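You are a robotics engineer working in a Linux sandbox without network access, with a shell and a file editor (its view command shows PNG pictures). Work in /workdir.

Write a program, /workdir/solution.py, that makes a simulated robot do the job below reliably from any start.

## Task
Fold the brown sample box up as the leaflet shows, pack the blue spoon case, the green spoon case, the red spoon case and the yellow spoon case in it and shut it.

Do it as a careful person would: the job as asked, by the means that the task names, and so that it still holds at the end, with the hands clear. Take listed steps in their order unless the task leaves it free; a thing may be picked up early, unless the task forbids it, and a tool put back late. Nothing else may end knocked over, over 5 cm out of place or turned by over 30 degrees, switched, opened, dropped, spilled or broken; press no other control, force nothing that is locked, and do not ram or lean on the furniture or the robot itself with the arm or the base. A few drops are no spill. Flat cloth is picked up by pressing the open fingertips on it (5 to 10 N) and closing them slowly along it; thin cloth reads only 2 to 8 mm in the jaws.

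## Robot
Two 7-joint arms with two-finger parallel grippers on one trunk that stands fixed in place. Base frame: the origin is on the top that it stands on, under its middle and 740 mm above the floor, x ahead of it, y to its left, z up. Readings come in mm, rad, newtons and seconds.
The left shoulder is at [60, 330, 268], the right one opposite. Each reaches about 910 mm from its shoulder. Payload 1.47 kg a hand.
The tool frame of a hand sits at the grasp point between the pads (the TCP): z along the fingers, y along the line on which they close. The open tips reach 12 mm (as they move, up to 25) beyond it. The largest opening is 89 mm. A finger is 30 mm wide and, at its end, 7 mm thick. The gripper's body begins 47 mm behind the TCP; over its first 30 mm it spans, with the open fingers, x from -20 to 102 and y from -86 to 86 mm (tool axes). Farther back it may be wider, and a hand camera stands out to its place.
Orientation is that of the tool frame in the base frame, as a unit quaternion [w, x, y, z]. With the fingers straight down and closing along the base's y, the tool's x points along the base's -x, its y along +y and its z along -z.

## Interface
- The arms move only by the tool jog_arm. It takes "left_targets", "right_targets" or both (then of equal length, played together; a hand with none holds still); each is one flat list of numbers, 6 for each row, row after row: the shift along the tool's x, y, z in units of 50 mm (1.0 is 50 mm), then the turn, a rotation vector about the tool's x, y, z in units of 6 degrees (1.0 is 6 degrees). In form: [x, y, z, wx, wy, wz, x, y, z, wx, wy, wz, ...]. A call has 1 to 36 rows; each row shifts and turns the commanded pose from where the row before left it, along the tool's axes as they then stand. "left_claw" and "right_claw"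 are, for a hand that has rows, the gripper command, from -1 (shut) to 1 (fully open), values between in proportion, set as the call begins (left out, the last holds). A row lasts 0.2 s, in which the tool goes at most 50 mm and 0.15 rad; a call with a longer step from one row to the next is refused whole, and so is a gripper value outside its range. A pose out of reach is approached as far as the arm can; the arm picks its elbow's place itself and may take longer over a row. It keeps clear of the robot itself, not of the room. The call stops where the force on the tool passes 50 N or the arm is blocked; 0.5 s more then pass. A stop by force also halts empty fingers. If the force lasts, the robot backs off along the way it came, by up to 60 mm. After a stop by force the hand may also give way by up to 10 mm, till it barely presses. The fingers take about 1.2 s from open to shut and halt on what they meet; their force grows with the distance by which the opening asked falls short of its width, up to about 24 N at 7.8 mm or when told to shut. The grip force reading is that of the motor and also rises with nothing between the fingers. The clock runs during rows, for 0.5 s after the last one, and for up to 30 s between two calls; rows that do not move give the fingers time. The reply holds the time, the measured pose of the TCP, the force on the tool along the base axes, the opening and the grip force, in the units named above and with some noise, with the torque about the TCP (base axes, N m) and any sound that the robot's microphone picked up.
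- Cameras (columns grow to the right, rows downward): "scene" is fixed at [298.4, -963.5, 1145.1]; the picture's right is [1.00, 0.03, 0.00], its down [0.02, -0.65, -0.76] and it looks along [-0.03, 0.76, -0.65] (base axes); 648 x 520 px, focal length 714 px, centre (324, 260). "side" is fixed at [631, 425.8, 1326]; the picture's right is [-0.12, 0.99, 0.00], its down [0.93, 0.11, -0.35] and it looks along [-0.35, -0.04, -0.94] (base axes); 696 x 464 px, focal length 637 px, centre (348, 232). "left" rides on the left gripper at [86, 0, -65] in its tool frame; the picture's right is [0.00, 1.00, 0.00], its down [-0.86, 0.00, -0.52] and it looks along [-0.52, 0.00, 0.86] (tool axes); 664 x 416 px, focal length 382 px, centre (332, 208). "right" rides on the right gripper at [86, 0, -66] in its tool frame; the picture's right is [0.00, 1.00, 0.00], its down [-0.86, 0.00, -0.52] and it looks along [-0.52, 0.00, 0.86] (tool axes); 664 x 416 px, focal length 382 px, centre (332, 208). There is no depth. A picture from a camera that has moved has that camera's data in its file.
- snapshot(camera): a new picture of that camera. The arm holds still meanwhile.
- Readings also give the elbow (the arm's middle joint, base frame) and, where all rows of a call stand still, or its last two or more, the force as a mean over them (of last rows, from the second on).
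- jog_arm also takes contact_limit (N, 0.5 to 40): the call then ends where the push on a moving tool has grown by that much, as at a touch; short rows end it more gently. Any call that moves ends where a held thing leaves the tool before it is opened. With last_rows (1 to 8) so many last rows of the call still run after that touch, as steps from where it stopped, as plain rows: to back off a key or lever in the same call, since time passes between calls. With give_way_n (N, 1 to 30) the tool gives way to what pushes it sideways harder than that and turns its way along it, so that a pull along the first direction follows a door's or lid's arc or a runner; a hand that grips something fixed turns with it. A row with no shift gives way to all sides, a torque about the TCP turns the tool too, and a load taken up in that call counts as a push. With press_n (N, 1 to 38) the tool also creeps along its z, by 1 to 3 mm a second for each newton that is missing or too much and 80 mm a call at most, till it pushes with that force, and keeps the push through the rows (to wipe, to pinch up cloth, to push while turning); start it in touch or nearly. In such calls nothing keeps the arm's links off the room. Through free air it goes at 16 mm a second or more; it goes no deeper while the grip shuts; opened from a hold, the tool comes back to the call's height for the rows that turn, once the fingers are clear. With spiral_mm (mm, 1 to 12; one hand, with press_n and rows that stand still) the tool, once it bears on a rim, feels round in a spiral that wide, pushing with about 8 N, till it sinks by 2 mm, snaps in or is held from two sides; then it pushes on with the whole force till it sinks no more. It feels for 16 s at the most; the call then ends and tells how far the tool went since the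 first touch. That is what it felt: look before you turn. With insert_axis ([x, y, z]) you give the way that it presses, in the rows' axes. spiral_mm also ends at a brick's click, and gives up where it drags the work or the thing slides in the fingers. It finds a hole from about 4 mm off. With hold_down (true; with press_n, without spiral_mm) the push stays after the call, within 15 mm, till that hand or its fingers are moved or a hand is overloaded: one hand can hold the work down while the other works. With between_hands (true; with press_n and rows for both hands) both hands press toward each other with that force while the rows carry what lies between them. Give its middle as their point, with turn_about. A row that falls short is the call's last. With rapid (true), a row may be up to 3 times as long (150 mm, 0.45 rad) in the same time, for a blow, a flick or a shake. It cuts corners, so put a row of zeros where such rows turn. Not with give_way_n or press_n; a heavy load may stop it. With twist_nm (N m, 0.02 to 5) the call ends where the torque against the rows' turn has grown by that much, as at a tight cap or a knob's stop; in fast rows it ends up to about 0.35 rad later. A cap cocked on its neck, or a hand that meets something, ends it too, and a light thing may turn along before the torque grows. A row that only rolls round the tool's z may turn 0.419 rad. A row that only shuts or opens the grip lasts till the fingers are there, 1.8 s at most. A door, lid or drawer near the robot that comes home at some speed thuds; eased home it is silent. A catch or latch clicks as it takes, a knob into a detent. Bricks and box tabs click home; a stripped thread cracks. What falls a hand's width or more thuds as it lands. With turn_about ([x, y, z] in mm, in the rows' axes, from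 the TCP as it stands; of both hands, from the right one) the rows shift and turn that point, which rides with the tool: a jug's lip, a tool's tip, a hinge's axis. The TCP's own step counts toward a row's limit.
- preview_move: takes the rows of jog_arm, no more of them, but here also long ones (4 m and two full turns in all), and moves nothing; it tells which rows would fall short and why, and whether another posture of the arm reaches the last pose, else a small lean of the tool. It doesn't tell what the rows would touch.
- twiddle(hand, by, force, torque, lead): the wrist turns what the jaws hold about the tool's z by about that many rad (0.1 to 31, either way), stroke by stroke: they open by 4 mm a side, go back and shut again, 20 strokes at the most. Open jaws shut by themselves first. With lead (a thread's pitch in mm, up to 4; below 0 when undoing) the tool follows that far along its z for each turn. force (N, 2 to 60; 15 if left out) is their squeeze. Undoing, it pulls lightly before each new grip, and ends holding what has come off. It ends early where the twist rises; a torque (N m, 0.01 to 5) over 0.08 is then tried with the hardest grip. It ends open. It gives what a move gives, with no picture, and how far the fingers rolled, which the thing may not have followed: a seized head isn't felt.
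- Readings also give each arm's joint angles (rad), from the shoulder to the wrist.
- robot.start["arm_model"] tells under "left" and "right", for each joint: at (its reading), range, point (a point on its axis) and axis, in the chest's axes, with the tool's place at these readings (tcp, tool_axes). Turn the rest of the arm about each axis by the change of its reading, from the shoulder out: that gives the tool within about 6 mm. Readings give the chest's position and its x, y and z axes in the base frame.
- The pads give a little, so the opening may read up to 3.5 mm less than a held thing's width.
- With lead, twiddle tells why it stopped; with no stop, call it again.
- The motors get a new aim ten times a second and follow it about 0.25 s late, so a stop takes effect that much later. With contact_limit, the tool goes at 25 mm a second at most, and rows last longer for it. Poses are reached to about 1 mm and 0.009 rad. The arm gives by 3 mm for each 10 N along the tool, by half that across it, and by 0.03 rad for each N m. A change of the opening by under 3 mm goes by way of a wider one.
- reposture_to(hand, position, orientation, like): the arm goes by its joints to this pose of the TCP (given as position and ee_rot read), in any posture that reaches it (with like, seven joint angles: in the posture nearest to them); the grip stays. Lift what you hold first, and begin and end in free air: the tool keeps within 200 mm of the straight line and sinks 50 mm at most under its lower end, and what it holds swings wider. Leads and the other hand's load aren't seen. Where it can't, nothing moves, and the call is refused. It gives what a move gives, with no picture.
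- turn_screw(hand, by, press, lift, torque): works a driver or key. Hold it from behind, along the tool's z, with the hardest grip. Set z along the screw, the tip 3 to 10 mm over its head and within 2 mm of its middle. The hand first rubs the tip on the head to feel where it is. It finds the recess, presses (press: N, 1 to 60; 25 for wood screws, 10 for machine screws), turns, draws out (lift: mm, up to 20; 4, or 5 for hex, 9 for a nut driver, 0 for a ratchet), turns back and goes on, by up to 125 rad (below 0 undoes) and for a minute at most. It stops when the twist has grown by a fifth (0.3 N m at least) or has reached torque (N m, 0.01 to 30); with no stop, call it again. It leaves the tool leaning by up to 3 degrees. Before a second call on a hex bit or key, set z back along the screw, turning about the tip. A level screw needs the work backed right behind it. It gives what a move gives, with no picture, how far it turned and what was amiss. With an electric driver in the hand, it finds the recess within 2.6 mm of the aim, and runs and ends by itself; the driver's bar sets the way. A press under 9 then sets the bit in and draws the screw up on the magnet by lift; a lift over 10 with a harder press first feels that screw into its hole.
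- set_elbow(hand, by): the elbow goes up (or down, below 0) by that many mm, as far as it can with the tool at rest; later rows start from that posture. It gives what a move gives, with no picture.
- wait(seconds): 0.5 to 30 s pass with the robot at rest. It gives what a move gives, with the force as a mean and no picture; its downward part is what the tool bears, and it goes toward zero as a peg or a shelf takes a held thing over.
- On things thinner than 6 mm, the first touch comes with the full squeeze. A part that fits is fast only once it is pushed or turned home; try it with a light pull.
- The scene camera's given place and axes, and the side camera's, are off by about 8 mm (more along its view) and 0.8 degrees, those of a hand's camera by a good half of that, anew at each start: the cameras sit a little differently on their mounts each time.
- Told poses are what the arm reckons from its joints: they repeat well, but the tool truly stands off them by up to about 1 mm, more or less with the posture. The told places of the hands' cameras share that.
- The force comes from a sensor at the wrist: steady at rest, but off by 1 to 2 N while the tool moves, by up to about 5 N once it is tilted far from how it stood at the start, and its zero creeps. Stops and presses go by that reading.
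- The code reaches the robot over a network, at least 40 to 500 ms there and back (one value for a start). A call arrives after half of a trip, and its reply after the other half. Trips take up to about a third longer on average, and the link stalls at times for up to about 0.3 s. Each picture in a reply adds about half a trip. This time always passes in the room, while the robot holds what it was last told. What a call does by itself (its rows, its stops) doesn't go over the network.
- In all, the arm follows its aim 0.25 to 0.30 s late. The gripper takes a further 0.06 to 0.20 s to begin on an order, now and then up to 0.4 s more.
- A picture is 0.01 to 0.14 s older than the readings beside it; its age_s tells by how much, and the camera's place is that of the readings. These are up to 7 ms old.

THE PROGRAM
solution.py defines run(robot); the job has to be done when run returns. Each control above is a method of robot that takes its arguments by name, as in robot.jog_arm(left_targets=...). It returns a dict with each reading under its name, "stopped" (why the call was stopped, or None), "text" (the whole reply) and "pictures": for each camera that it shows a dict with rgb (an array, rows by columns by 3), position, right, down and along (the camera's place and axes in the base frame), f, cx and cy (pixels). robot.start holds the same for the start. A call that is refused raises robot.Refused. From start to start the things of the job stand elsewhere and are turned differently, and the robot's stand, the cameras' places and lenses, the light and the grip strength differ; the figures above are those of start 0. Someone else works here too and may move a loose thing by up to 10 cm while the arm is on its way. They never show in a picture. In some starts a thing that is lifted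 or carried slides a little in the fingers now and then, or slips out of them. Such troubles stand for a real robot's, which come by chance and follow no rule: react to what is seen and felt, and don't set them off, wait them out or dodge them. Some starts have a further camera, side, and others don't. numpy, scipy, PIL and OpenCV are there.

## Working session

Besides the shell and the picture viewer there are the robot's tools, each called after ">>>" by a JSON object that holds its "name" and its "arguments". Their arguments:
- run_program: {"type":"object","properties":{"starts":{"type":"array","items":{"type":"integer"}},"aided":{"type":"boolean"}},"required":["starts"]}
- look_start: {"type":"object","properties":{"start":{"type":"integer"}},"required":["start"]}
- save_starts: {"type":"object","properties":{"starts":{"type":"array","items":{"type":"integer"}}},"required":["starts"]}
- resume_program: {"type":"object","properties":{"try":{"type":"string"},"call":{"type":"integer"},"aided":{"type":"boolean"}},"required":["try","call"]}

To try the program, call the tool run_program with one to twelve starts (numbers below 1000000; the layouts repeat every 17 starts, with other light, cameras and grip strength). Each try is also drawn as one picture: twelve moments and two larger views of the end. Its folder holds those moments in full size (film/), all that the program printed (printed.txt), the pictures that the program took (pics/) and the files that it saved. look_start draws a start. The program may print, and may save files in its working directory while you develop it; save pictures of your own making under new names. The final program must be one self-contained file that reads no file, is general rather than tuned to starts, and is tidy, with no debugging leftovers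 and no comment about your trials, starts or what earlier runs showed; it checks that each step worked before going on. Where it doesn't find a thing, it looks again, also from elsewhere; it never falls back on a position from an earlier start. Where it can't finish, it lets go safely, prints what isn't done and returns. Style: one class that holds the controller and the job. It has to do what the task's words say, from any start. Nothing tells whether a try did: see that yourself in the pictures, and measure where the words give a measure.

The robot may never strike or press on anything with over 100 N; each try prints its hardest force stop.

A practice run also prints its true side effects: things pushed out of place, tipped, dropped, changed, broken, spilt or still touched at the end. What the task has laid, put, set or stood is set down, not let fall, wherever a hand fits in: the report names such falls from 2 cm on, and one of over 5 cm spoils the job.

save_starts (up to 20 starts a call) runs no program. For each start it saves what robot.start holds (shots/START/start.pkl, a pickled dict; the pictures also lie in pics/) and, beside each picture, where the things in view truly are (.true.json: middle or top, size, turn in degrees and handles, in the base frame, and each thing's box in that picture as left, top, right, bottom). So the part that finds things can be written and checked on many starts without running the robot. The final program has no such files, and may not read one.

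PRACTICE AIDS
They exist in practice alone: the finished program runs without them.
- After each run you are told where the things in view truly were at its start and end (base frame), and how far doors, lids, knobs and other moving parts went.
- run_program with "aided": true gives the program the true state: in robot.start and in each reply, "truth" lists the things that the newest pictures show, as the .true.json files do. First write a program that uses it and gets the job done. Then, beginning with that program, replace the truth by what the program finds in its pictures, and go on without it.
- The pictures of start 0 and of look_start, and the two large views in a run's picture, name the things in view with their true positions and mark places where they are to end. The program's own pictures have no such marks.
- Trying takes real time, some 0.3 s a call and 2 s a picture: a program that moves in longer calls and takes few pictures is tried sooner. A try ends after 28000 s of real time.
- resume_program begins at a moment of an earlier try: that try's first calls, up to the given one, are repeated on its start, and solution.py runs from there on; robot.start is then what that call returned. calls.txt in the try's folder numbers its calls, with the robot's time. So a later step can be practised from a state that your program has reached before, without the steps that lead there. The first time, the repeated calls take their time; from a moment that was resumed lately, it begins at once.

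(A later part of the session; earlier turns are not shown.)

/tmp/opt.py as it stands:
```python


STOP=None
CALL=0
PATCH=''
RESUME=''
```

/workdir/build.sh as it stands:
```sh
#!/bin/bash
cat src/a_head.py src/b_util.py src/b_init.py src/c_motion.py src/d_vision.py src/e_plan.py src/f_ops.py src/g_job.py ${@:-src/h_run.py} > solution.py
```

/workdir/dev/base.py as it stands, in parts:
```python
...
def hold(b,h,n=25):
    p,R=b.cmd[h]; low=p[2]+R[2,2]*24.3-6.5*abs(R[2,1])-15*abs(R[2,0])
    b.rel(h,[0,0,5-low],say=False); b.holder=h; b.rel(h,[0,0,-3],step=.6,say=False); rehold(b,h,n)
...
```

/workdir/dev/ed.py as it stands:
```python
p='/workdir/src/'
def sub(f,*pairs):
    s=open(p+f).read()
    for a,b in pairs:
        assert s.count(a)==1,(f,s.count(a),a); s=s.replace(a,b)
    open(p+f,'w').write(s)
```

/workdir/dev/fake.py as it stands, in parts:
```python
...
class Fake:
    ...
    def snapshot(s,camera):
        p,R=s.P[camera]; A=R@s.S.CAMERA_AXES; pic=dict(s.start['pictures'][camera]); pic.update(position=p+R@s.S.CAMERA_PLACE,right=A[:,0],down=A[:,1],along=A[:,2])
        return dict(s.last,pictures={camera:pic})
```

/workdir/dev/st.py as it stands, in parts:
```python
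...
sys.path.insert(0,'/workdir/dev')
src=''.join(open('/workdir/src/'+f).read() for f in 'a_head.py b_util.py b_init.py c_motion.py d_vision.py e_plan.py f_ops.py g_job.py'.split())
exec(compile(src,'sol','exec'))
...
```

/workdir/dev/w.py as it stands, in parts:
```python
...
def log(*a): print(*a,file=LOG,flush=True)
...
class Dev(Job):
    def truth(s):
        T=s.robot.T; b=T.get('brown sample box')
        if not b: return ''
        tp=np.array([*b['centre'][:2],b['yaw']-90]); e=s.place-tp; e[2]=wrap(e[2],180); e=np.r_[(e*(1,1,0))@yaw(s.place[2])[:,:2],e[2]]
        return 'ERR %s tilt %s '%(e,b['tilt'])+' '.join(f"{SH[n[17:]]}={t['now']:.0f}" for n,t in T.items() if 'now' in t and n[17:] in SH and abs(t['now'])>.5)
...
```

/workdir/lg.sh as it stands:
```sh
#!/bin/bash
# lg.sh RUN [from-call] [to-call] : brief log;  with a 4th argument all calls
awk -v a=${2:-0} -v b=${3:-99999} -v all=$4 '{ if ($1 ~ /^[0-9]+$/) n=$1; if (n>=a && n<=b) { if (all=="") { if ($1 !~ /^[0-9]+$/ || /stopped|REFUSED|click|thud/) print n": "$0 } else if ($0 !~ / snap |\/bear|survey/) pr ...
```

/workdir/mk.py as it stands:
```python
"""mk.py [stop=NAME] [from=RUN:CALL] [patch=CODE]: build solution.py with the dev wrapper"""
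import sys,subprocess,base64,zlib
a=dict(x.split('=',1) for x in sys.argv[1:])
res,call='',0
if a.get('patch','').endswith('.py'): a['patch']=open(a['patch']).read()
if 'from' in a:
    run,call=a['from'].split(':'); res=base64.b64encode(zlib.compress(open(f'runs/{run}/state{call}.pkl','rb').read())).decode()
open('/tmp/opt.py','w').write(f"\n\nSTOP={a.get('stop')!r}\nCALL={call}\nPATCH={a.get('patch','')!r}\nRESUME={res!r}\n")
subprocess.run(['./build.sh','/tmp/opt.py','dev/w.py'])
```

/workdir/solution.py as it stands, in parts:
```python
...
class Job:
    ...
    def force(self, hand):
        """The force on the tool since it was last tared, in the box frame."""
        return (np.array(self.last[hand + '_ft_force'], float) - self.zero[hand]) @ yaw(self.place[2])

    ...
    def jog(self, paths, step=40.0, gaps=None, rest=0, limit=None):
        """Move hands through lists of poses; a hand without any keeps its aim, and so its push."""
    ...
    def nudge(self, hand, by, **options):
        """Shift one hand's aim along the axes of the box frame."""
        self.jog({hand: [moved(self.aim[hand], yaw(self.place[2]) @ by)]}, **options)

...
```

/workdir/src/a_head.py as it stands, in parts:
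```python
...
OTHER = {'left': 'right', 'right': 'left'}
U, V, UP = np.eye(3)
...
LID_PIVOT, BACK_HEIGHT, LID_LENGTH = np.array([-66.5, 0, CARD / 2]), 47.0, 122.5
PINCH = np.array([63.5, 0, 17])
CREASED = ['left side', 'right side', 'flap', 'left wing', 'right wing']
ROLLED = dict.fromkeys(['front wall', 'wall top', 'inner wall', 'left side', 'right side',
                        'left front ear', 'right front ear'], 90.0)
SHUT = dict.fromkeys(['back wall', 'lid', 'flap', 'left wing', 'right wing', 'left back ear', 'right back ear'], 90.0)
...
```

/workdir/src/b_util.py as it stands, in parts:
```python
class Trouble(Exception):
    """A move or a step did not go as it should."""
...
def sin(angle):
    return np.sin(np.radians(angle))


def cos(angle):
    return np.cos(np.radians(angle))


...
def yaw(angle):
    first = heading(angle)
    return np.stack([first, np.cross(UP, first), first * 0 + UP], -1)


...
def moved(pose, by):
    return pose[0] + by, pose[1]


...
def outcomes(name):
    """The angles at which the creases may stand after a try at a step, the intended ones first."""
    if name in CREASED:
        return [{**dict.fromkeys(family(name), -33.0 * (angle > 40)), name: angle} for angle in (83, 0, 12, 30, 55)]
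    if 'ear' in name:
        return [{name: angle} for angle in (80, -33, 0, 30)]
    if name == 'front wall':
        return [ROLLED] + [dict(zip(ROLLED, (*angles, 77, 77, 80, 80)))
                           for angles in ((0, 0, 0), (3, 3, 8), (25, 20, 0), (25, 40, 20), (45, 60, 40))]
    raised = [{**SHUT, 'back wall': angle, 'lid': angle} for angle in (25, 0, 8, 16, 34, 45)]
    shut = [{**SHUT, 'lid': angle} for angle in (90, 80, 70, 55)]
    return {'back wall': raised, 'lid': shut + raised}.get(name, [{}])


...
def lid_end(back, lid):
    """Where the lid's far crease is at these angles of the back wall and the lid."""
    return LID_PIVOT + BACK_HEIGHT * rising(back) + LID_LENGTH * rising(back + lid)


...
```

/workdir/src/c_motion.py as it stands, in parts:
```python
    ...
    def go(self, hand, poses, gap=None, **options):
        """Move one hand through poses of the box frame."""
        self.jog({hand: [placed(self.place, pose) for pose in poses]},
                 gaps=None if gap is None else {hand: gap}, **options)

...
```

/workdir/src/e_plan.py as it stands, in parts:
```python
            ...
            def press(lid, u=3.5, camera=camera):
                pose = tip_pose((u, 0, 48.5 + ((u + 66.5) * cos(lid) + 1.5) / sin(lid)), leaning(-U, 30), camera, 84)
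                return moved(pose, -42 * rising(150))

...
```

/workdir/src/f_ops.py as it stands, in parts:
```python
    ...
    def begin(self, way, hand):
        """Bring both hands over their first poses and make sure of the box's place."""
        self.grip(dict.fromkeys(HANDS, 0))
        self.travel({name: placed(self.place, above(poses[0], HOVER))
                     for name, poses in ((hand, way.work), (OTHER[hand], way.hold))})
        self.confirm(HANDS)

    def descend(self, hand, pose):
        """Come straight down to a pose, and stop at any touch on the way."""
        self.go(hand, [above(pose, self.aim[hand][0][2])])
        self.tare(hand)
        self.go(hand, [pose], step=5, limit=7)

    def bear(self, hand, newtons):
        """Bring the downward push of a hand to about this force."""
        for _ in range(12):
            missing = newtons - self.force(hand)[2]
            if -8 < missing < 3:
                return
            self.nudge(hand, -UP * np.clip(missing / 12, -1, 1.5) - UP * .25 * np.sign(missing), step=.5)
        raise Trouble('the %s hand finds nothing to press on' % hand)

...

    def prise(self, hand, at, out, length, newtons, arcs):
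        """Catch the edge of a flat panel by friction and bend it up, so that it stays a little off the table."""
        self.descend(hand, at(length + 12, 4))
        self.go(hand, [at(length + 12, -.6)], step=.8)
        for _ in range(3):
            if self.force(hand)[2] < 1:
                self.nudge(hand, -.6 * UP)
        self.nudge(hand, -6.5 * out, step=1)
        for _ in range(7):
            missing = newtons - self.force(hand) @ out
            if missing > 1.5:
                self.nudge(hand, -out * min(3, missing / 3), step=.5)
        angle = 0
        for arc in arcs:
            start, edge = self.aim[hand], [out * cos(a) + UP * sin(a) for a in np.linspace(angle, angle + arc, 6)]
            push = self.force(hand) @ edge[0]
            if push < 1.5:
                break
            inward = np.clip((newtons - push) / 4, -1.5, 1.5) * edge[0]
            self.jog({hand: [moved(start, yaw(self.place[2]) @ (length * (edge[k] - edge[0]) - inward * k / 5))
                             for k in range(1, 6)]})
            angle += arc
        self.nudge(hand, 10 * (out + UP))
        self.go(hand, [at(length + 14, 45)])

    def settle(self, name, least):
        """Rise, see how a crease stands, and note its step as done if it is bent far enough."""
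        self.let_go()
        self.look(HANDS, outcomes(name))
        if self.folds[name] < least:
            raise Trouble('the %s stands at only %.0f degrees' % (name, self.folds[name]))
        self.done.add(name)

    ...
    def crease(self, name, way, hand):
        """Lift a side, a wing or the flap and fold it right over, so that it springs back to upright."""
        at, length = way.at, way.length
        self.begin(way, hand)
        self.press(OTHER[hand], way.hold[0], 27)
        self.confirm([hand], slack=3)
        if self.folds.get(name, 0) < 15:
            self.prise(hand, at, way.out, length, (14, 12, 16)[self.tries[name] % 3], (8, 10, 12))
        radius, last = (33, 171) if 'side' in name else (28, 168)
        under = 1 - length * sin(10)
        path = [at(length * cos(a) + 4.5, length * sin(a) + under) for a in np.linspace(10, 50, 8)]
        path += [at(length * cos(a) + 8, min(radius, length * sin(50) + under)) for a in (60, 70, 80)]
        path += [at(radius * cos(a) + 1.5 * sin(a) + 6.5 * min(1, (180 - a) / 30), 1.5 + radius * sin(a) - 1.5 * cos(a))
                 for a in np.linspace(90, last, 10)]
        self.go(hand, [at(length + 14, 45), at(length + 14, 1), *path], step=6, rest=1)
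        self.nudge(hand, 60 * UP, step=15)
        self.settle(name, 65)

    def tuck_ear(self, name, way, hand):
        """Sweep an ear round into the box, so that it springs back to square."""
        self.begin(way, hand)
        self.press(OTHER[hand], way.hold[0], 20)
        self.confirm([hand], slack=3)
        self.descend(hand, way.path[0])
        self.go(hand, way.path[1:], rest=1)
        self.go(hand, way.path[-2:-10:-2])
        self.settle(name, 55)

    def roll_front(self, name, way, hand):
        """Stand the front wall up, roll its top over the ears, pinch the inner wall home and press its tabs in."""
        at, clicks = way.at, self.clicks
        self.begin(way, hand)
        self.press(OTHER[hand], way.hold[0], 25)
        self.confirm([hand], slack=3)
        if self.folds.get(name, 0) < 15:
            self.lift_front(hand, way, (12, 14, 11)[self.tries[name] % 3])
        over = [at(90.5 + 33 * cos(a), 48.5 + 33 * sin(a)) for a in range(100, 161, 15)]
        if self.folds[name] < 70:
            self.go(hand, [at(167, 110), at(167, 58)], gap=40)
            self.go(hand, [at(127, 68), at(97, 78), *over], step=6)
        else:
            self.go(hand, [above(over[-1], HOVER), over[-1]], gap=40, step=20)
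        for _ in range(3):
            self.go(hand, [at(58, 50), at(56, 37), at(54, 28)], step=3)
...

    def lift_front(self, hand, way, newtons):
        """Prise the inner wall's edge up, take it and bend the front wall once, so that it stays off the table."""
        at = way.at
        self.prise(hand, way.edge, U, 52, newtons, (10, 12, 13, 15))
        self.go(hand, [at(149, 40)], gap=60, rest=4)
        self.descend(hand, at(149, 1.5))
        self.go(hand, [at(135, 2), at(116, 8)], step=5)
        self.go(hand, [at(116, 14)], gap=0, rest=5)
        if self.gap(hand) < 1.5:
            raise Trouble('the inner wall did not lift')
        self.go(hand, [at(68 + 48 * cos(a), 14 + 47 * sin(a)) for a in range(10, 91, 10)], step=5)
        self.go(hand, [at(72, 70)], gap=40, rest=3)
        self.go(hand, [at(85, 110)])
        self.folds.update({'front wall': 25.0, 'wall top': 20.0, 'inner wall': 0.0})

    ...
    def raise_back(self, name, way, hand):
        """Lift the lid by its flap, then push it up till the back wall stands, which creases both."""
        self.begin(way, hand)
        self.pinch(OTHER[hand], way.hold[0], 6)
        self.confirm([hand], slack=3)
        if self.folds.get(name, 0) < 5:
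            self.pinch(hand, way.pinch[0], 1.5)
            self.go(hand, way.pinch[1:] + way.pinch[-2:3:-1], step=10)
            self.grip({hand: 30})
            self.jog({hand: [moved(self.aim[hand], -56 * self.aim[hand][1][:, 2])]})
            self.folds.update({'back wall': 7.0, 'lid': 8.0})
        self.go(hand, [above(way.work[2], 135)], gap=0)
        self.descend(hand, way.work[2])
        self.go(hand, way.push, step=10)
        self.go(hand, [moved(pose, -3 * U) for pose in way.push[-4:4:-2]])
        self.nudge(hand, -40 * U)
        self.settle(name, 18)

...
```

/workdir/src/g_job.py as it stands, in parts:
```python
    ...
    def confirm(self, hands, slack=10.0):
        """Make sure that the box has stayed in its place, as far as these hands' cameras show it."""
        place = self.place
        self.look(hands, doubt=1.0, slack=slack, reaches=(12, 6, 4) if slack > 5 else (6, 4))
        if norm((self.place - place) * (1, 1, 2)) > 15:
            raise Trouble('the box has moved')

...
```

>>> {"name": "resume_program", "arguments": {"try": "047_start0", "call": 169, "aided": true}}

```text
start 0: the program ran to its end; ended at 281 s after 35 calls; force stops 0; side effects: sample box is still touched; sample box left back ear is still touched; picture: runs/057_start0/film.png
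truly, at the start (base frame, mm): brown sample box middle [269.0, 130.0, 2.0], turned 102.0 degrees; blue spoon case middle [264.0, 371.0, 14.0], turned 82.0 degrees; brown sample box inside top [267.0, 130.0, 3.0], turned 102.0 degrees; green spoon case middle [282.0, 467.0, 14.0], turned 77.0 degrees; red spoon case middle [191.0, 384.0, 14.0], turned 75.0 degrees; yellow spoon case middle [209.0, 481.0, 14.0], turned 81.0 degrees; brown sample box left front ear middle [384.0, 38.0, 2.0], turned to -0.0 degrees (shut 90.0, open 0.0); brown sample box front wall middle [357.0, 150.0, 2.0], turned to -0.0 degrees (shut 90.0, open 0.0); brown sample box wall top middle [383.0, 156.0, 2.0], turned to -0.0 degrees (shut 90.0, open 0.0); brown sample box inner wall middle [409.0, 161.0, 2.0], turned to -0.0 degrees (shut 90.0, open 0.0); brown sample box left side middle [293.0, 18.0, 2.0], turned to 0.0 degrees (shut 90.0, open 0.0); blue t-shirt middle [19.0, 701.0, 22.0], its own corners (two of the hem, then the upper outer ends) [[-140.0, 810.0, 40.0], [129.0, 801.0, 34.0], [176.0, 678.0, 20.0], [-119.0, 655.0, 36.0]], the middle of its top edge [54.0, 576.0, 44.0], 23% lying open; laundry basket middle [15.0, 700.0, 25.0], turned 90.0 degrees; brown sample box left back ear middle [206.0, -1.0, 2.0], turned to 0.0 degrees (shut 90.0, open 0.0); brown sample box right front ear middle [334.0, 263.0, 2.0], turned to -0.0 degrees (shut 90.0, open 0.0); brown sample box back wall middle [180.0, 111.0, 2.0], turned to -0.0 degrees (shut 90.0, open 0.0)
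truly, at the end (base frame, mm): brown sample box middle [295.0, 80.0, 2.0], turned 100.0 degrees; blue spoon case middle [264.0, 371.0, 14.0], turned 82.0 degrees; brown sample box inside top [293.0, 80.0, 3.0], turned 100.0 degrees; green spoon case middle [282.0, 467.0, 14.0], turned 77.0 degrees; red spoon case middle [191.0, 384.0, 14.0], turned 75.0 degrees; yellow spoon case middle [209.0, 481.0, 14.0], turned 81.0 degrees; brown sample box left back ear middle [265.0, -20.0, 32.0], turned to 129.9 degrees (shut 90.0, open 0.0); brown sample box right side middle [279.0, 174.0, 25.0], turned to 81.6 degrees (shut 90.0, open 0.0); brown sample box left side middle [313.0, -27.0, 18.0], turned to 44.5 degrees (shut 90.0, open 0.0); brown sample box back wall middle [206.0, 65.0, 2.0], turned to 0.0 degrees (shut 90.0, open 0.0); brown sample box right front ear middle [363.0, 204.0, 22.0], turned to -33.3 degrees (shut 90.0, open 0.0); brown sample box front wall middle [384.0, 95.0, 2.0], turned to 0.1 degrees (shut 90.0, open 0.0); brown sample box wall top middle [410.0, 100.0, 2.0], turned to -0.0 degrees (shut 90.0, open 0.0); brown sample box left front ear middle [377.0, 5.0, 39.0], turned to 79.5 degrees (shut 90.0, open 0.0); brown sample box right back ear middle [192.0, 173.0, 23.0], turned to -33.1 degrees (shut 90.0, open 0.0); brown sample box inner wall middle [436.0, 104.0, 2.0], turned to -0.0 degrees (shut 90.0, open 0.0)
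truly, parts that move: brown sample box left front ear turns from 90 (shut) to 0 (open) degrees: -0 at the start, -0 to 79.7 on the way, 79.5 at the end; brown sample box front wall turns from 90 (shut) to 0 (open) degrees: -0 at the start, -0 to 0.1 on the way, 0.1 at the end; brown sample box wall top turns from 90 (shut) to 0 (open) degrees: -0 at the start, -0 to -0 on the way, -0 at the end; brown sample box inner wall turns from 90 (shut) to 0 (open) degrees: -0 at the start, -0 to -0 on the way, -0 at the end; brown sample box left side turns from 90 (shut) to 0 (open) degrees: 0 at the start, 0 to 81 on the way, 44.5 at the end; brown sample box left back ear turns from 90 (shut) to 0 (open) degrees: 0 at the start, -34.5 to 159.6 on the way, 129.9 at the end; brown sample box right front ear turns from 90 (shut) to 0 (open) degrees: -0 at the start, -33.6 to -0 on the way, -33.3 at the end; brown sample box back wall turns from 90 (shut) to 0 (open) degrees: -0 at the start, -0 to -0 on the way, 0 at the end
stopped
```

```bash
cd /workdir; ./lg.sh 057_start0 180 9999 1 | cut -c1-150
```

```text
 FIT 1.00 [292.9 81.7 9.2] LS=79 LFE=79 LBE=-35 RS=82 RFE=-33 RBE=-33
 TRU ERR [0. 0.7 0.2] tilt 0 LBE=-34 RS=82 LS=81 RFE=-33 RBE=-33 LFE=80
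182 250s jog tuck/descend l F[-4. 4.3 18.2] R [-70.5 -132.6 125.5] F[-0. -0.1 -0.2] g0.0 
183 254s jog tuck/descend l F[-3.6 4.1 17.5] R [-70.7 -131.9 39.9] F[0.1 -0. -0.2] g0.0 
184 258s jog tuck l F[-3.3 3.9 17.] R [-33.2 -65.6 39.7] F[0. 0.7 0.] g0.0 
 max 0 ERR [0. 0.7 0.2] tilt 0 LBE=156 RS=82 LS=77 RFE=-33 RBE=-33 LFE=80
186 260s jog tuck l F[-3.3 3.6 17.] R [-32.9 -72.1 40.] F[0.3 0.6 0.3] g0.0 
 max 6 ERR [0. 0.7 0.2] tilt 0 LBE=160 RS=82 LS=69 RFE=-33 RBE=-33 LFE=80
188 262s jog tuck l F[-3.1 3.3 16.9] R [-90.1 -61.1 39.9] F[0.4 -0.3 -0.3] g0.0 
 rest ERR [0. 0.7 0.2] tilt 0 LBE=86 RS=82 LS=68 RFE=-34 RBE=-33 LFE=80
190 263s jog tuck l F[-3.1 3.1 16.5] R [-39.9 -57.5 39.9] F[-0.4 0.4 -0.7] g0.0 
191 266s jog tuck l F[-2.7 3. 16.3] R [-33.2 -77.4 39.3] F[-0. 1.6 -0.7] g0.0 
 max 11 ERR [-1. 0.8 0.2] tilt 0 LBE=158 RS=82 LS=37 RFE=-34 RBE=-33 LFE=80
193 268s jog tuck l F[-2.8 2.7 15.9] R [-90.9 -61.1 39.7] F[-0.1 0. 0.2] g0.0 
 rest ERR [-1. 0.8 0.2] tilt 0 LBE=89 RS=82 LS=63 RFE=-34 RBE=-33 LFE=80
195 269s jog tuck l F[-2.6 2.3 16.] R [-40.4 -58.3 40.3] F[-0.5 0.2 -0.4] g0.0 
196 272s jog tuck l F[-1.9 1.7 14.8] R [-33.2 -81.7 39.9] F[0. 1.5 -0.6] g0.0 
 max 16 ERR [-0.8 1.8 0.2] tilt 0 LBE=158 RS=82 LS=27 RFE=-34 RBE=-33 LFE=80
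198 274s jog tuck l F[-1.8 1.6 14.3] R [-90.7 -61.3 40.] F[0.2 -0.1 0.] g0.0 
 rest ERR [-0.8 1.8 0.2] tilt 0 LBE=91 RS=82 LS=56 RFE=-34 RBE=-33 LFE=80
200 275s jog tuck l F[-1.8 1.3 14.9] R [-41.3 -58.1 39.9] F[-0.1 0.4 -0.3] g0.0 
201 278s jog tuck l F[-1.8 1.2 14.1] R [-34.2 -85.7 39.8] F[-0.7 2.7 -0.8] g0.0 
 max 21 ERR [-1.8 2. -0.8] tilt 0 LBE=158 RS=82 LS=16 RFE=-33 RBE=-33 LFE=80
203 280s jog tuck l F[-1.5 0.9 14.3] R [-90.7 -61.4 40.] F[-0.2 -0.2 0.2] g0.0 
 rest ERR [-1.8 2. -0.8] tilt 0 LBE=92 RS=82 LS=45 RFE=-33 RBE=-33 LFE=80
205 281s jog tuck l F[-1.8 0.7 14.5] R [-40.8 -57.6 39.5] F[-0.2 -0.1 -0.2] g0.0 
END t 281 real 69
```

```bash
cd /workdir; cat > dev/x3.py <<'EOF'
def tuck(s,name,way,hand):
    s.begin(way, hand)
    s.press(OTHER[hand], way.hold[0], 20)
    s.confirm([hand], slack=3)
    s.descend(hand, way.path[0])
    s.go(hand, way.path[1:], rest=1)
    side=V*np.sign(way.path[0][0][1])
    def tr(tag):
        r.snapshot(camera='scene'); log('   ',tag,s.truth())
    for e,w in ((1,8),(1,.5),(1,.5),(1,12)):
        s.go(hand,[moved(way.path[-1],side*e)],step=4); s.last=r.wait(seconds=w); tr('max %d'%e)
        s.go(hand, way.path[-2:-10:-2],rest=2); tr('rest'); s.last=r.wait(seconds=10); tr('rest 10')
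        s.go(hand, way.path[-8::2])
    raise KeyboardInterrupt
Dev.tuck_ear=tuck
EOF
python mk.py from=047_start0:170 patch=dev/x3.py
```

```text
(no output)
```

>>> {"name": "resume_program", "arguments": {"try": "047_start0", "call": 169, "aided": true}}

```text
start 0: the program ran to its end; ended at 344 s after 47 calls; force stops 0; side effects: sample box is still touched; sample box left back ear is still touched; picture: runs/058_start0/film.png
truly, at the start (base frame, mm): brown sample box middle [269.0, 130.0, 2.0], turned 102.0 degrees; blue spoon case middle [264.0, 371.0, 14.0], turned 82.0 degrees; brown sample box inside top [267.0, 130.0, 3.0], turned 102.0 degrees; green spoon case middle [282.0, 467.0, 14.0], turned 77.0 degrees; red spoon case middle [191.0, 384.0, 14.0], turned 75.0 degrees; yellow spoon case middle [209.0, 481.0, 14.0], turned 81.0 degrees; brown sample box left front ear middle [384.0, 38.0, 2.0], turned to -0.0 degrees (shut 90.0, open 0.0); brown sample box front wall middle [357.0, 150.0, 2.0], turned to -0.0 degrees (shut 90.0, open 0.0); brown sample box wall top middle [383.0, 156.0, 2.0], turned to -0.0 degrees (shut 90.0, open 0.0); brown sample box inner wall middle [409.0, 161.0, 2.0], turned to -0.0 degrees (shut 90.0, open 0.0); brown sample box left side middle [293.0, 18.0, 2.0], turned to 0.0 degrees (shut 90.0, open 0.0); blue t-shirt middle [19.0, 701.0, 22.0], its own corners (two of the hem, then the upper outer ends) [[-140.0, 810.0, 40.0], [129.0, 801.0, 34.0], [176.0, 678.0, 20.0], [-119.0, 655.0, 36.0]], the middle of its top edge [54.0, 576.0, 44.0], 23% lying open; laundry basket middle [15.0, 700.0, 25.0], turned 90.0 degrees; brown sample box left back ear middle [206.0, -1.0, 2.0],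 turned to 0.0 degrees (shut 90.0, open 0.0); brown sample box right front ear middle [334.0, 263.0, 2.0], turned to -0.0 degrees (shut 90.0, open 0.0); brown sample box back wall middle [180.0, 111.0, 2.0], turned to -0.0 degrees (shut 90.0, open 0.0)
truly, at the end (base frame, mm): brown sample box middle [295.0, 80.0, 2.0], turned 99.0 degrees; blue spoon case middle [264.0, 371.0, 14.0], turned 82.0 degrees; brown sample box inside top [293.0, 80.0, 3.0], turned 99.0 degrees; green spoon case middle [282.0, 467.0, 14.0], turned 77.0 degrees; red spoon case middle [191.0, 384.0, 14.0], turned 75.0 degrees; yellow spoon case middle [209.0, 481.0, 14.0], turned 81.0 degrees; brown sample box left back ear middle [265.0, -8.0, 29.0], turned to 140.8 degrees (shut 90.0, open 0.0); brown sample box right side middle [280.0, 174.0, 25.0], turned to 81.8 degrees (shut 90.0, open 0.0); brown sample box left side middle [310.0, -17.0, 24.0], turned to 73.3 degrees (shut 90.0, open 0.0); brown sample box right front ear middle [363.0, 204.0, 22.0], turned to -34.5 degrees (shut 90.0, open 0.0); brown sample box back wall middle [205.0, 66.0, 2.0], turned to 0.0 degrees (shut 90.0, open 0.0); brown sample box front wall middle [384.0, 94.0, 2.0], turned to 0.1 degrees (shut 90.0, open 0.0); brown sample box wall top middle [410.0, 98.0, 2.0], turned to -0.0 degrees (shut 90.0, open 0.0); brown sample box left front ear middle [373.0, 21.0, 32.0], turned to 79.6 degrees (shut 90.0, open 0.0); brown sample box right back ear middle [193.0, 175.0, 23.0], turned to -33.0 degrees (shut 90.0, open 0.0); brown sample box inner wall middle [436.0, 102.0, 2.0], turned to -0.0 degrees (shut 90.0, open 0.0)
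truly, parts that move: brown sample box left front ear turns from 90 (shut) to 0 (open) degrees: -0 at the start, -0 to 79.7 on the way, 79.6 at the end; brown sample box front wall turns from 90 (shut) to 0 (open) degrees: -0 at the start, -0 to 0.1 on the way, 0.1 at the end; brown sample box wall top turns from 90 (shut) to 0 (open) degrees: -0 at the start, -0 to -0 on the way, -0 at the end; brown sample box inner wall turns from 90 (shut) to 0 (open) degrees: -0 at the start, -0 to -0 on the way, -0 at the end; brown sample box left side turns from 90 (shut) to 0 (open) degrees: 0 at the start, 0 to 81 on the way, 73.3 at the end; brown sample box left back ear turns from 90 (shut) to 0 (open) degrees: 0 at the start, -34.5 to 155.9 on the way, 140.8 at the end; brown sample box right front ear turns from 90 (shut) to 0 (open) degrees: -0 at the start, -34.5 to -0 on the way, -34.5 at the end; brown sample box back wall turns from 90 (shut) to 0 (open) degrees: -0 at the start, -0 to -0 on the way, 0 at the end
stopped
```

```bash
cd /workdir; ./lg.sh 058_start0 180 9999 | cut -c1-150
```

```text
182: FIT 1.00 [293. 81.6 9.1] LS=79 LFE=79 LBE=-35 RS=82 RFE=-33 RBE=-33
182: TRU ERR [0.1 0.5 0.1] tilt 0 LBE=-34 RS=82 LS=81 RFE=-33 RBE=-33 LFE=80
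188: max 1 ERR [-0.9 0.7 0.1] tilt 0 LBE=155 RS=82 LS=74 RFE=-34 RBE=-33 LFE=80
190: rest ERR [-0.7 1.7 0.1] tilt 0 LBE=92 RS=82 LS=74 RFE=-34 RBE=-33 LFE=80
192: rest 10 ERR [-0.7 1.7 0.1] tilt 0 LBE=92 RS=82 LS=74 RFE=-34 RBE=-33 LFE=80
196: max 1 ERR [-0.7 1.7 0.1] tilt 0 LBE=154 RS=82 LS=74 RFE=-34 RBE=-33 LFE=80
198: rest ERR [-0.7 1.7 0.1] tilt 0 LBE=92 RS=82 LS=74 RFE=-34 RBE=-33 LFE=80
200: rest 10 ERR [-0.7 1.7 0.1] tilt 0 LBE=92 RS=82 LS=74 RFE=-34 RBE=-33 LFE=80
204: max 1 ERR [-0.7 1.7 0.1] tilt 0 LBE=154 RS=82 LS=74 RFE=-34 RBE=-33 LFE=80
206: rest ERR [-0.7 1.7 0.1] tilt 0 LBE=92 RS=82 LS=74 RFE=-34 RBE=-33 LFE=80
208: rest 10 ERR [-0.7 1.7 0.1] tilt 0 LBE=92 RS=82 LS=74 RFE=-34 RBE=-33 LFE=80
212: max 1 ERR [-1.7 1.8 0.1] tilt 0 LBE=154 RS=82 LS=73 RFE=-34 RBE=-33 LFE=80
214: rest ERR [-1.7 1.8 0.1] tilt 0 LBE=92 RS=82 LS=73 RFE=-34 RBE=-33 LFE=80
216: rest 10 ERR [-1.7 1.8 0.1] tilt 0 LBE=92 RS=82 LS=73 RFE=-34 RBE=-33 LFE=80
217: END t 344 real 167
```

```bash
cd /workdir; cat > /tmp/e.py <<'EOF'
exec(open('/workdir/dev/ed.py').read())
s=open(p+'f_ops.py').read()
a=s.index('    def prise('); b=s.index('    def settle(')
s=s[:a]+'''    def catch_edge(self, hand, at, out, length, angle, newtons):
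        """Set the fingertips on the table beside a low panel and push them against its edge."""
        self.descend(hand, at(length + 12, 4))
        self.go(hand, [at(length + 12, -.6)], step=.8)
        for _ in range(3):
            if self.force(hand)[2] < 1:
                self.nudge(hand, -.6 * UP)
        self.nudge(hand, -(6.5 + length * (1 - cos(angle))) * out, step=1)
        for _ in range(7):
            missing = newtons - self.force(hand) @ out
            if missing > 1.5:
                self.nudge(hand, -out * min(3, missing / 3), step=.5)

    def leave_edge(self, hand, at, out, length):
        self.nudge(hand, 10 * (out + UP))
        self.go(hand, [at(length + 14, 45)])

    def prise(self, hand, at, out, length, resting):
        """Catch the edge of a low panel by friction and bend it half way up."""
        for newtons in (12, 14, 10):
            self.catch_edge(hand, at, out, length, resting, newtons)
            angles = [resting] + [angle for angle in (9, 20, 34, 50) if angle > resting + 4]
            for angle, goal in zip(angles, angles[1:]):
                start, edge = self.aim[hand], [out * cos(a) + UP * sin(a) for a in np.linspace(angle, goal, 6)]
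                push = self.force(hand) @ edge[0]
                if push < 1.5:
                    break
                inward = np.clip((newtons - push) / 4, -1.5, 1.5) * edge[0]
                self.jog({hand: [moved(start, yaw(self.place[2]) @ (length * (edge[k] - edge[0]) - inward * k / 5))
                                 for k in range(1, 6)]})
            else:
                return
            self.leave_edge(hand, at, out, length)
            resting = angle / 5
        raise Trouble('the edge slips off the fingers')

'''+s[b:]
a=s.index("        if self.folds.get(name, 0) < 15:\n            self.prise("); b=s.index("        self.nudge(hand, 60 * UP, step=15)")
s=s[:a]+'''        if self.folds.get(name, 0) < 40:
            self.prise(hand, at, way.out, length, max(0, self.folds.get(name, 0)))
        else:
            self.go(hand, [at(length + 14, 45), at(length + 14, 20)])
        radius, last, rest = (33, 171, 1) if 'side' in name else (28, 168, SETTING)
        path = [at(length * cos(a) + 8, .6 * length + 1) for a in (60, 70, 80)]
        path += [at(radius * cos(a) + 1.5 * sin(a) + 6.5 * min(1, (180 - a) / 30), 1.5 + radius * sin(a) - 1.5 * cos(a))
                 for a in np.linspace(90, last, 10)]
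        self.go(hand, path, step=6, rest=rest)
'''+s[b:]
open(p+'f_ops.py','w').write(s)
sub('f_ops.py',
("""        for _ in range(12):
            missing = newtons - self.force(hand)[2]""","""        for _ in range(9):
            missing = newtons - self.force(hand)[2]"""),
("-UP * np.clip(missing / 12, -1, 1.5) - UP * .25 * np.sign(missing), step=.5)","-UP * np.clip(missing / 4, -3, 4), step=1)"),
("        self.go(hand, way.path[1:], rest=1)\n","        self.go(hand, way.path[1:], rest=SETTING if 'back' in name else 1)\n"),
("self.lift_front(hand, way, (12, 14, 11)[self.tries[name] % 3])","self.lift_front(hand, way)"),
("def lift_front(self, hand, way, newtons):","def lift_front(self, hand, way):"),
("        self.prise(hand, way.edge, U, 52, newtons, (10, 12, 13, 15))\n","        self.prise(hand, way.edge, U, 52, 0)\n        self.leave_edge(hand, way.edge, U, 52)\n"),
("        if self.folds.get(name, 0) < 5:\n","        if lid_end(self.folds.get(name, 0), self.folds.get('lid', 0))[2] < 25:\n"),
)
sub('a_head.py',("PINCH = np.array([63.5, 0, 17])\n","PINCH = np.array([63.5, 0, 17])\nSETTING = 36  # rows for which a fold is held so that it springs back less\n"))
sub('b_util.py',("for angle in (80, -33, 0, 30)]","for angle in (80 if 'front' in name else 90, -33, 0, 30)]"),
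("""    raised = [{**SHUT, 'back wall': angle, 'lid': angle} for angle in (25, 0, 8, 16, 34, 45)]
""","""    raised = [{**SHUT, 'back wall': back, 'lid': lid}
              for back, lid in ((25, 25), (0, 0), (8, 8), (16, 16), (34, 34), (45, 45), (0, 25), (25, 8), (40, 15))]
"""))
EOF
python /tmp/e.py; python mk.py; python -c "import ast;ast.parse(open('solution.py').read())"
```

```text
(no output)
```

>>> {"name": "run_program", "arguments": {"starts": [0,2,8,13], "aided": true}}

```text
start 0: the program ran to its end; ended at 951 s after 571 calls; force stops 0; side effects: none; picture: runs/059_start0/film.png
truly, at the start (base frame, mm): brown sample box middle [269.0, 130.0, 2.0], turned 102.0 degrees; blue spoon case middle [264.0, 371.0, 14.0], turned 82.0 degrees; brown sample box inside top [267.0, 130.0, 3.0], turned 102.0 degrees; green spoon case middle [282.0, 467.0, 14.0], turned 77.0 degrees; red spoon case middle [191.0, 384.0, 14.0], turned 75.0 degrees; yellow spoon case middle [209.0, 481.0, 14.0], turned 81.0 degrees; brown sample box left front ear middle [384.0, 38.0, 2.0], turned to -0.0 degrees (shut 90.0, open 0.0); brown sample box front wall middle [357.0, 150.0, 2.0], turned to -0.0 degrees (shut 90.0, open 0.0); brown sample box wall top middle [383.0, 156.0, 2.0], turned to -0.0 degrees (shut 90.0, open 0.0); brown sample box inner wall middle [409.0, 161.0, 2.0], turned to -0.0 degrees (shut 90.0, open 0.0); brown sample box left side middle [293.0, 18.0, 2.0], turned to 0.0 degrees (shut 90.0, open 0.0); blue t-shirt middle [19.0, 701.0, 22.0], its own corners (two of the hem, then the upper outer ends) [[-140.0, 810.0, 40.0], [129.0, 801.0, 34.0], [176.0, 678.0, 20.0], [-119.0, 655.0, 36.0]], the middle of its top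 edge [54.0, 576.0, 44.0], 23% lying open; laundry basket middle [15.0, 700.0, 25.0], turned 90.0 degrees; brown sample box left back ear middle [206.0, -1.0, 2.0], turned to 0.0 degrees (shut 90.0, open 0.0); brown sample box right front ear middle [334.0, 263.0, 2.0], turned to -0.0 degrees (shut 90.0, open 0.0); brown sample box back wall middle [180.0, 111.0, 2.0], turned to -0.0 degrees (shut 90.0, open 0.0)
truly, at the end (base frame, mm): brown sample box middle [313.0, 122.0, 2.0], turned -180.0 degrees; blue spoon case middle [272.0, 147.0, 13.0], turned 1.0 degrees; brown sample box inside top [313.0, 120.0, 3.0], turned -180.0 degrees; green spoon case middle [357.0, 149.0, 13.0], turned 1.0 degrees; red spoon case middle [263.0, 92.0, 13.0], turned 1.0 degrees; yellow spoon case middle [357.0, 94.0, 13.0], turned 0.0 degrees; brown sample box lid flap middle [314.0, 82.0, 147.0], turned to 97.8 degrees (shut 90.0, open 0.0); brown sample box lid middle [314.0, 46.0, 97.0], turned to 56.9 degrees (shut 90.0, open 0.0); brown sample box left lid wing middle [399.0, 64.0, 94.0], turned to 94.5 degrees (shut 90.0, open 0.0); brown sample box right lid wing middle [228.0, 63.0, 94.0], turned to 95.7 degrees (shut 90.0, open 0.0); brown sample box wall top middle [313.0, 186.0, 49.0], turned to 87.7 degrees (shut 90.0, open 0.0); brown sample box left back ear middle [379.0, 58.0, 25.0], turned to 88.3 degrees (shut 90.0, open 0.0); brown sample box left side middle [405.0, 123.0, 25.0], turned to 89.7 degrees (shut 90.0, open 0.0); brown sample box back wall middle [314.0, 41.0, 20.0], turned to 51.5 degrees (shut 90.0, open 0.0); brown sample box inner wall middle [313.0, 182.0, 26.0], turned to 91.4 degrees (shut 90.0, open 0.0); brown sample box left front ear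 middle [375.0, 186.0, 25.0], turned to 89.6 degrees (shut 90.0, open 0.0)
truly, parts that move: brown sample box left front ear turns from 90 (shut) to 0 (open) degrees: -0 at the start, -51.9 to 157.9 on the way, 89.6 at the end; brown sample box front wall turns from 90 (shut) to 0 (open) degrees: -0 at the start, -0 to 90.6 on the way, 89.4 at the end; brown sample box wall top turns from 90 (shut) to 0 (open) degrees: -0 at the start, -0 to 97.8 on the way, 87.7 at the end; brown sample box inner wall turns from 90 (shut) to 0 (open) degrees: -0 at the start, -6 to 108.2 on the way, 91.4 at the end; brown sample box left side turns from 90 (shut) to 0 (open) degrees: 0 at the start, 0 to 154.3 on the way, 89.7 at the end; brown sample box left back ear turns from 90 (shut) to 0 (open) degrees: 0 at the start, -51.9 to 154 on the way, 88.3 at the end; brown sample box right front ear turns from 90 (shut) to 0 (open) degrees: -0 at the start, -70.9 to 159.9 on the way, 89.6 at the end; brown sample box back wall turns from 90 (shut) to 0 (open) degrees: -0 at the start, -0.3 to 90.6 on the way, 51.5 at the end
Trying the back wall again: stopped in row 17 (left hand): the force on the tool changed by as much as was asked; the commanded pose now lies on the row's line, as far along as the tool got.
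Trying the lid again: the box is not where it was.
Not done: lid (the box is nowhere to be seen).

start 2: the program ran to its end; ended at 563 s after 358 calls; force stops 0; side effects: none; picture: runs/059_start2/film.png
truly, at the start (base frame, mm): brown sample box middle [252.0, -396.0, 2.0], turned -25.0 degrees; blue spoon case middle [480.0, -476.0, 14.0], turned -114.0 degrees; brown sample box inside top [252.0, -395.0, 3.0], turned -25.0 degrees; green spoon case middle [435.0, -563.0, 14.0], turned -119.0 degrees; red spoon case middle [546.0, -510.0, 14.0], turned -121.0 degrees; yellow spoon case middle [501.0, -597.0, 14.0], turned -115.0 degrees; box leaflet middle [589.0, -83.0, 133.0], turned -46.0 degrees; brown sample box lid flap middle [359.0, -164.0, 2.0], turned to 0.0 degrees (shut 90.0, open 0.0); brown sample box right side middle [356.0, -445.0, 2.0], turned to 0.0 degrees (shut 90.0, open 0.0); brown sample box right front ear middle [317.0, -529.0, 2.0], turned to -0.0 degrees (shut 90.0, open 0.0); brown sample box lid middle [325.0, -237.0, 2.0], turned to -0.0 degrees (shut 90.0, open 0.0); brown sample box left lid wing middle [232.0, -191.0, 2.0], turned to 0.0 degrees (shut 90.0, open 0.0); steel tray middle [490.0, -537.0, 6.0], turned -117.0 degrees; brown sample box right back ear middle [394.0, -363.0, 2.0], turned to 0.0 degrees (shut 90.0, open 0.0); brown sample box right lid wing middle [421.0, -279.0, 2.0], turned to 0.0 degrees (shut 90.0, open 0.0); brown sample box front wall middle [214.0, -478.0, 2.0], turned to -0.0 degrees (shut 90.0, open 0.0)
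truly, at the end (base frame, mm): brown sample box middle [343.0, -305.0, 2.0], turned 136.0 degrees; blue spoon case middle [480.0, -476.0, 14.0], turned -114.0 degrees; brown sample box inside top [342.0, -307.0, 3.0], turned 136.0 degrees; green spoon case middle [435.0, -563.0, 14.0], turned -119.0 degrees; red spoon case middle [546.0, -510.0, 14.0], turned -121.0 degrees; yellow spoon case middle [501.0, -597.0, 14.0], turned -115.0 degrees; brown sample box right front ear middle [338.0, -207.0, 33.0], turned to 80.8 degrees (shut 90.0, open 0.0); brown sample box left back ear middle [352.0, -401.0, 32.0], turned to 90.8 degrees (shut 90.0, open 0.0); brown sample box left side middle [414.0, -374.0, 24.0], turned to 72.8 degrees (shut 90.0, open 0.0); brown sample box left front ear middle [441.0, -305.0, 32.0], turned to 80.0 degrees (shut 90.0, open 0.0); brown sample box front wall middle [405.0, -240.0, 2.0], turned to 0.0 degrees (shut 90.0, open 0.0); brown sample box right side middle [272.0, -237.0, 24.0], turned to 72.4 degrees (shut 90.0, open 0.0); brown sample box wall top middle [424.0, -221.0, 2.0], turned to -0.0 degrees (shut 90.0, open 0.0); brown sample box inner wall middle [442.0, -202.0, 2.0], turned to -0.0 degrees (shut 90.0, open 0.0); brown sample box back wall middle [280.0, -371.0, 2.0], turned to 0.0 degrees (shut 90.0, open 0.0); brown sample box left lid wing middle [295.0, -506.0, 2.0], turned to 0.4 degrees (shut 90.0, open 0.0)
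truly, parts that move: brown sample box lid flap turns from 90 (shut) to 0 (open) degrees: 0 at the start, 0 to 164.6 on the way, 96.3 at the end; brown sample box right side turns from 90 (shut) to 0 (open) degrees: 0 at the start, 0 to 148.4 on the way, 72.4 at the end; brown sample box right front ear turns from 90 (shut) to 0 (open) degrees: -0 at the start, -31.2 to 156 on the way, 80.8 at the end; brown sample box lid turns from 90 (shut) to 0 (open) degrees: -0 at the start, -0.1 to 1.3 on the way, -0 at the end; brown sample box left lid wing turns from 90 (shut) to 0 (open) degrees: 0 at the start, 0 to 0.4 on the way, 0.4 at the end; brown sample box right back ear turns from 90 (shut) to 0 (open) degrees: 0 at the start, -31.2 to 0.3 on the way, -15.5 at the end; brown sample box right lid wing turns from 90 (shut) to 0 (open) degrees: 0 at the start, 0 to 0.4 on the way, 0.4 at the end; brown sample box front wall turns from 90 (shut) to 0 (open) degrees: -0 at the start, -0 to 0.2 on the way, 0 at the end
Trying the right side again: the left hand stayed 15 mm short of its aim.
Trying the right side again: the left hand stayed 8 mm short of its aim.
Trying the right side again: the left hand stayed 15 mm short of its aim.
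Trying the flap again: the left hand stayed 8 mm short of its aim.
Trying the right side again: the left hand stayed 14 mm short of its aim.
Trying the right back ear again: there is no place for the box where the right back ear can be reached.
Trying the right back ear again: there is no place for the box where the right back ear can be reached.
Trying the right back ear again: there is no place for the box where the right back ear can be reached.
Trying the right back ear again: there is no place for the box where the right back ear can be reached.
Trying the right back ear again: there is no place for the box where the right back ear can be reached.
Trying the right back ear again: there is no place for the box where the right back ear can be reached.
Trying the right back ear again: there is no place for the box where the right back ear can be reached.
Not done: right back ear, front wall, left wing, right wing, blue, green, red, yellow, back wall, lid (there is no place for the box where the right back ear can be reached).

start 8: the program ran to its end; ended at 197 s after 123 calls; force stops 0; side effects: none; picture: runs/059_start8/film.png
truly, at the start (base frame, mm): brown sample box middle [64.0, -163.0, 2.0], turned -86.0 degrees; blue spoon case middle [104.0, -537.0, 14.0], turned 0.0 degrees; brown sample box inside top [66.0, -163.0, 3.0], turned -86.0 degrees; green spoon case middle [201.0, -542.0, 14.0], turned -5.0 degrees; red spoon case middle [108.0, -463.0, 14.0], turned -7.0 degrees; yellow spoon case middle [206.0, -469.0, 14.0], turned -1.0 degrees; box leaflet middle [492.0, -116.0, 133.0], turned -74.0 degrees; brown sample box lid flap middle [319.0, -145.0, 2.0], turned to 0.0 degrees (shut 90.0, open 0.0); brown sample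 box left lid wing middle [234.0, -46.0, 2.0], turned to 0.0 degrees (shut 90.0, open 0.0); brown sample box lid middle [239.0, -150.0, 2.0], turned to -0.0 degrees (shut 90.0, open 0.0); brown sample box right lid wing middle [249.0, -254.0, 2.0], turned to 0.0 degrees (shut 90.0, open 0.0); blue t-shirt middle [281.0, -750.0, 22.0], its own corners (two of the hem, then the upper outer ends) [[441.0, -860.0, 40.0], [171.0, -851.0, 34.0], [124.0, -728.0, 20.0], [419.0, -704.0, 36.0]], the middle of its top edge [247.0, -626.0, 44.0], 23% lying open; laundry basket middle [285.0, -750.0, 25.0], turned -90.0 degrees; brown sample box back wall middle [154.0, -157.0, 2.0], turned to -0.0 degrees (shut 90.0, open 0.0); brown sample box left back ear middle [145.0, -42.0, 2.0], turned to 0.0 degrees (shut 90.0, open 0.0); steel tray middle [155.0, -503.0, 6.0], turned -3.0 degrees
truly, at the end (base frame, mm): brown sample box middle [62.0, -166.0, 2.0], turned -85.0 degrees; blue spoon case middle [104.0, -537.0, 14.0], turned 0.0 degrees; brown sample box inside top [63.0, -166.0, 3.0], turned -85.0 degrees; green spoon case middle [201.0, -542.0, 14.0], turned -5.0 degrees; red spoon case middle [108.0, -463.0, 14.0], turned -7.0 degrees; brown sample box lid flap middle [295.0, -146.0, 21.0], turned to 96.8 degrees (shut 90.0, open 0.0); brown sample box back wall middle [152.0, -158.0, 2.0], turned to -0.0 degrees (shut 90.0, open 0.0); brown sample box lid middle [236.0, -151.0, 2.0], turned to 0.0 degrees (shut 90.0, open 0.0); brown sample box left lid wing middle [230.0, -46.0, 2.0], turned to 0.7 degrees (shut 90.0, open 0.0); brown sample box left back ear middle [141.0, -44.0, 2.0], turned to 0.0 degrees (shut 90.0, open 0.0); brown sample box right lid wing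 middle [248.0, -255.0, 2.0], turned to 0.2 degrees (shut 90.0, open 0.0); brown sample box left side middle [52.0, -51.0, 2.0], turned to 0.0 degrees (shut 90.0, open 0.0); brown sample box right back ear middle [161.0, -273.0, 2.0], turned to -0.0 degrees (shut 90.0, open 0.0); box leaflet middle [492.0, -116.0, 133.0], turned -74.0 degrees; brown sample box right side middle [72.0, -281.0, 2.0], turned to 0.0 degrees (shut 90.0, open 0.0); brown sample box front wall middle [-28.0, -174.0, 2.0], turned to 0.0 degrees (shut 90.0, open 0.0)
truly, parts that move: brown sample box lid flap turns from 90 (shut) to 0 (open) degrees: 0 at the start, 0 to 163.5 on the way, 96.8 at the end; brown sample box left lid wing turns from 90 (shut) to 0 (open) degrees: 0 at the start, 0 to 0.7 on the way, 0.7 at the end; brown sample box lid turns from 90 (shut) to 0 (open) degrees: -0 at the start, -0 to 2.9 on the way, 0 at the end; brown sample box right lid wing turns from 90 (shut) to 0 (open) degrees: 0 at the start, 0 to 0.2 on the way, 0.2 at the end; brown sample box back wall turns from 90 (shut) to 0 (open) degrees: -0 at the start, -0.2 to -0 on the way, -0 at the end; brown sample box left back ear turns from 90 (shut) to 0 (open) degrees: 0 at the start, 0 to 0 on the way, 0 at the end; brown sample box right back ear turns from 90 (shut) to 0 (open) degrees: 0 at the start, 0 to 0 on the way, -0 at the end; brown sample box left side turns from 90 (shut) to 0 (open) degrees: 0 at the start, 0 to 0 on the way, 0 at the end
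Trying the left side again: there is no place for the box where the left side can be reached.
Trying the left side again: there is no place for the box where the left side can be reached.
Trying the left side again: there is no place for the box where the left side can be reached.
Trying the left side again: there is no place for the box where the left side can be reached.
Trying the left side again: there is no place for the box where the left side can be reached.
Trying the left side again: there is no place for the box where the left side can be reached.
Trying the left side again: there is no place for the box where the left side can be reached.
Not done: left side, right side, left front ear, left back ear, right front ear, right back ear, front wall, left wing, right wing, blue, green, red, yellow, back wall, lid (there is no place for the box where the left side can be reached).

start 13: the program ran to its end; ended at 857 s after 541 calls; force stops 1, the hardest at 50 N; side effects: none; picture: runs/059_start13/film.png
truly, at the start (base frame, mm): brown sample box middle [200.0, 125.0, 2.0], turned 108.0 degrees; blue spoon case middle [218.0, 490.0, 14.0], turned -87.0 degrees; brown sample box inside top [198.0, 124.0, 3.0], turned 108.0 degrees; green spoon case middle [217.0, 392.0, 14.0], turned -92.0 degrees; red spoon case middle [292.0, 490.0, 14.0], turned -94.0 degrees; yellow spoon case middle [291.0, 392.0, 14.0], turned -88.0 degrees; blue t-shirt middle [-31.0, 651.0, 22.0], its own corners (two of the hem, then the upper outer ends) [[-190.0, 760.0, 40.0], [80.0, 751.0, 34.0], [126.0, 628.0, 20.0], [-169.0, 605.0, 36.0]], the middle of its top edge [4.0, 526.0, 44.0], 23% lying open; laundry basket middle [-35.0, 650.0, 25.0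], turned 90.0 degrees; brown sample box left front ear middle [323.0, 44.0, 2.0], turned to -0.0 degrees (shut 90.0, open 0.0); brown sample box inner wall middle [336.0, 169.0, 2.0], turned to -0.0 degrees (shut 90.0, open 0.0); brown sample box wall top middle [311.0, 161.0, 2.0], turned to -0.0 degrees (shut 90.0, open 0.0); brown sample box front wall middle [286.0, 153.0, 2.0], turned to -0.0 degrees (shut 90.0, open 0.0); brown sample box left side middle [235.0, 15.0, 2.0], turned to 0.0 degrees (shut 90.0, open 0.0); steel tray middle [255.0, 441.0, 6.0], turned -90.0 degrees
truly, at the end (base frame, mm): brown sample box middle [141.0, -142.0, 2.0], turned -32.0 degrees; blue spoon case middle [218.0, 490.0, 14.0], turned -87.0 degrees; brown sample box inside top [142.0, -140.0, 3.0], turned -32.0 degrees; green spoon case middle [217.0, 392.0, 14.0], turned -92.0 degrees; red spoon case middle [292.0, 490.0, 14.0], turned -94.0 degrees; yellow spoon case middle [291.0, 392.0, 14.0], turned -88.0 degrees; brown sample box wall top middle [107.0, -196.0, 49.0], turned to 82.2 degrees (shut 90.0, open 0.0); brown sample box inner wall middle [109.0, -192.0, 26.0], turned to 96.9 degrees (shut 90.0, open 0.0); brown sample box front wall middle [106.0, -198.0, 25.0], turned to 89.4 degrees (shut 90.0, open 0.0); brown sample box right front ear middle [161.0, -228.0, 26.0], turned to 89.6 degrees (shut 90.0, open 0.0); brown sample box left front ear middle [54.0, -162.0, 26.0], turned to 89.6 degrees (shut 90.0, open 0.0); brown sample box right side middle [219.0, -190.0, 25.0], turned to 88.8 degrees (shut 90.0, open 0.0); brown sample box left side middle [63.0, -93.0, 25.0], turned to 88.8 degrees (shut 90.0, open 0.0); brown sample box right back ear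 middle [230.0, -122.0, 26.0], turned to 90.3 degrees (shut 90.0, open 0.0); brown sample box left back ear middle [120.0, -51.0, 26.0], turned to 84.2 degrees (shut 90.0, open 0.0); brown sample box back wall middle [188.0, -65.0, 2.0], turned to 0.0 degrees (shut 90.0, open 0.0)
truly, parts that move: brown sample box left front ear turns from 90 (shut) to 0 (open) degrees: -0 at the start, -51.1 to 160.1 on the way, 89.6 at the end; brown sample box inner wall turns from 90 (shut) to 0 (open) degrees: -0 at the start, -7.4 to 109.7 on the way, 96.9 at the end; brown sample box wall top turns from 90 (shut) to 0 (open) degrees: -0 at the start, -0 to 97.8 on the way, 82.2 at the end; brown sample box front wall turns from 90 (shut) to 0 (open) degrees: -0 at the start, -0 to 90.7 on the way, 89.4 at the end; brown sample box left side turns from 90 (shut) to 0 (open) degrees: 0 at the start, 0 to 153.9 on the way, 88.8 at the end; brown sample box right front ear turns from 90 (shut) to 0 (open) degrees: -0 at the start, -38.6 to 155.2 on the way, 89.6 at the end; brown sample box right side turns from 90 (shut) to 0 (open) degrees: 0 at the start, 0 to 150.4 on the way, 88.8 at the end; brown sample box back wall turns from 90 (shut) to 0 (open) degrees: -0 at the start, -0.4 to 0.4 on the way, 0 at the end
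Trying the left side again: stopped in row 5 (left hand): the force on the tool passed its limit at 50 N (the readings are from after the stop); the commanded pose is now the measured one.
Trying the right back ear again: the right hand stayed 12 mm short of its aim.
Trying the front wall again: the left hand stayed 15 mm short of its aim.
Trying the front wall again: the left hand stayed 6 mm short of its aim.
Trying the front wall again: the left hand stayed 15 mm short of its aim.
Trying the front wall again: the left hand stayed 7 mm short of its aim.
Trying the front wall again: the left hand stayed 16 mm short of its aim.
Trying the left wing again: the left hand stayed 7 mm short of its aim.
Trying the left wing again: the left hand stayed 34 mm short of its aim.
Trying the left wing again: the left hand stayed 34 mm short of its aim.
Trying the left wing again: the left hand stayed 34 mm short of its aim.
Trying the left wing again: the left hand stayed 34 mm short of its aim.
Trying the left wing again: the left hand stayed 34 mm short of its aim.
Trying the left wing again: the left hand stayed 34 mm short of its aim.
Not done: left wing, right wing, flap, blue, green, red, yellow, back wall, lid (the left hand stayed 34 mm short of its aim).
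```

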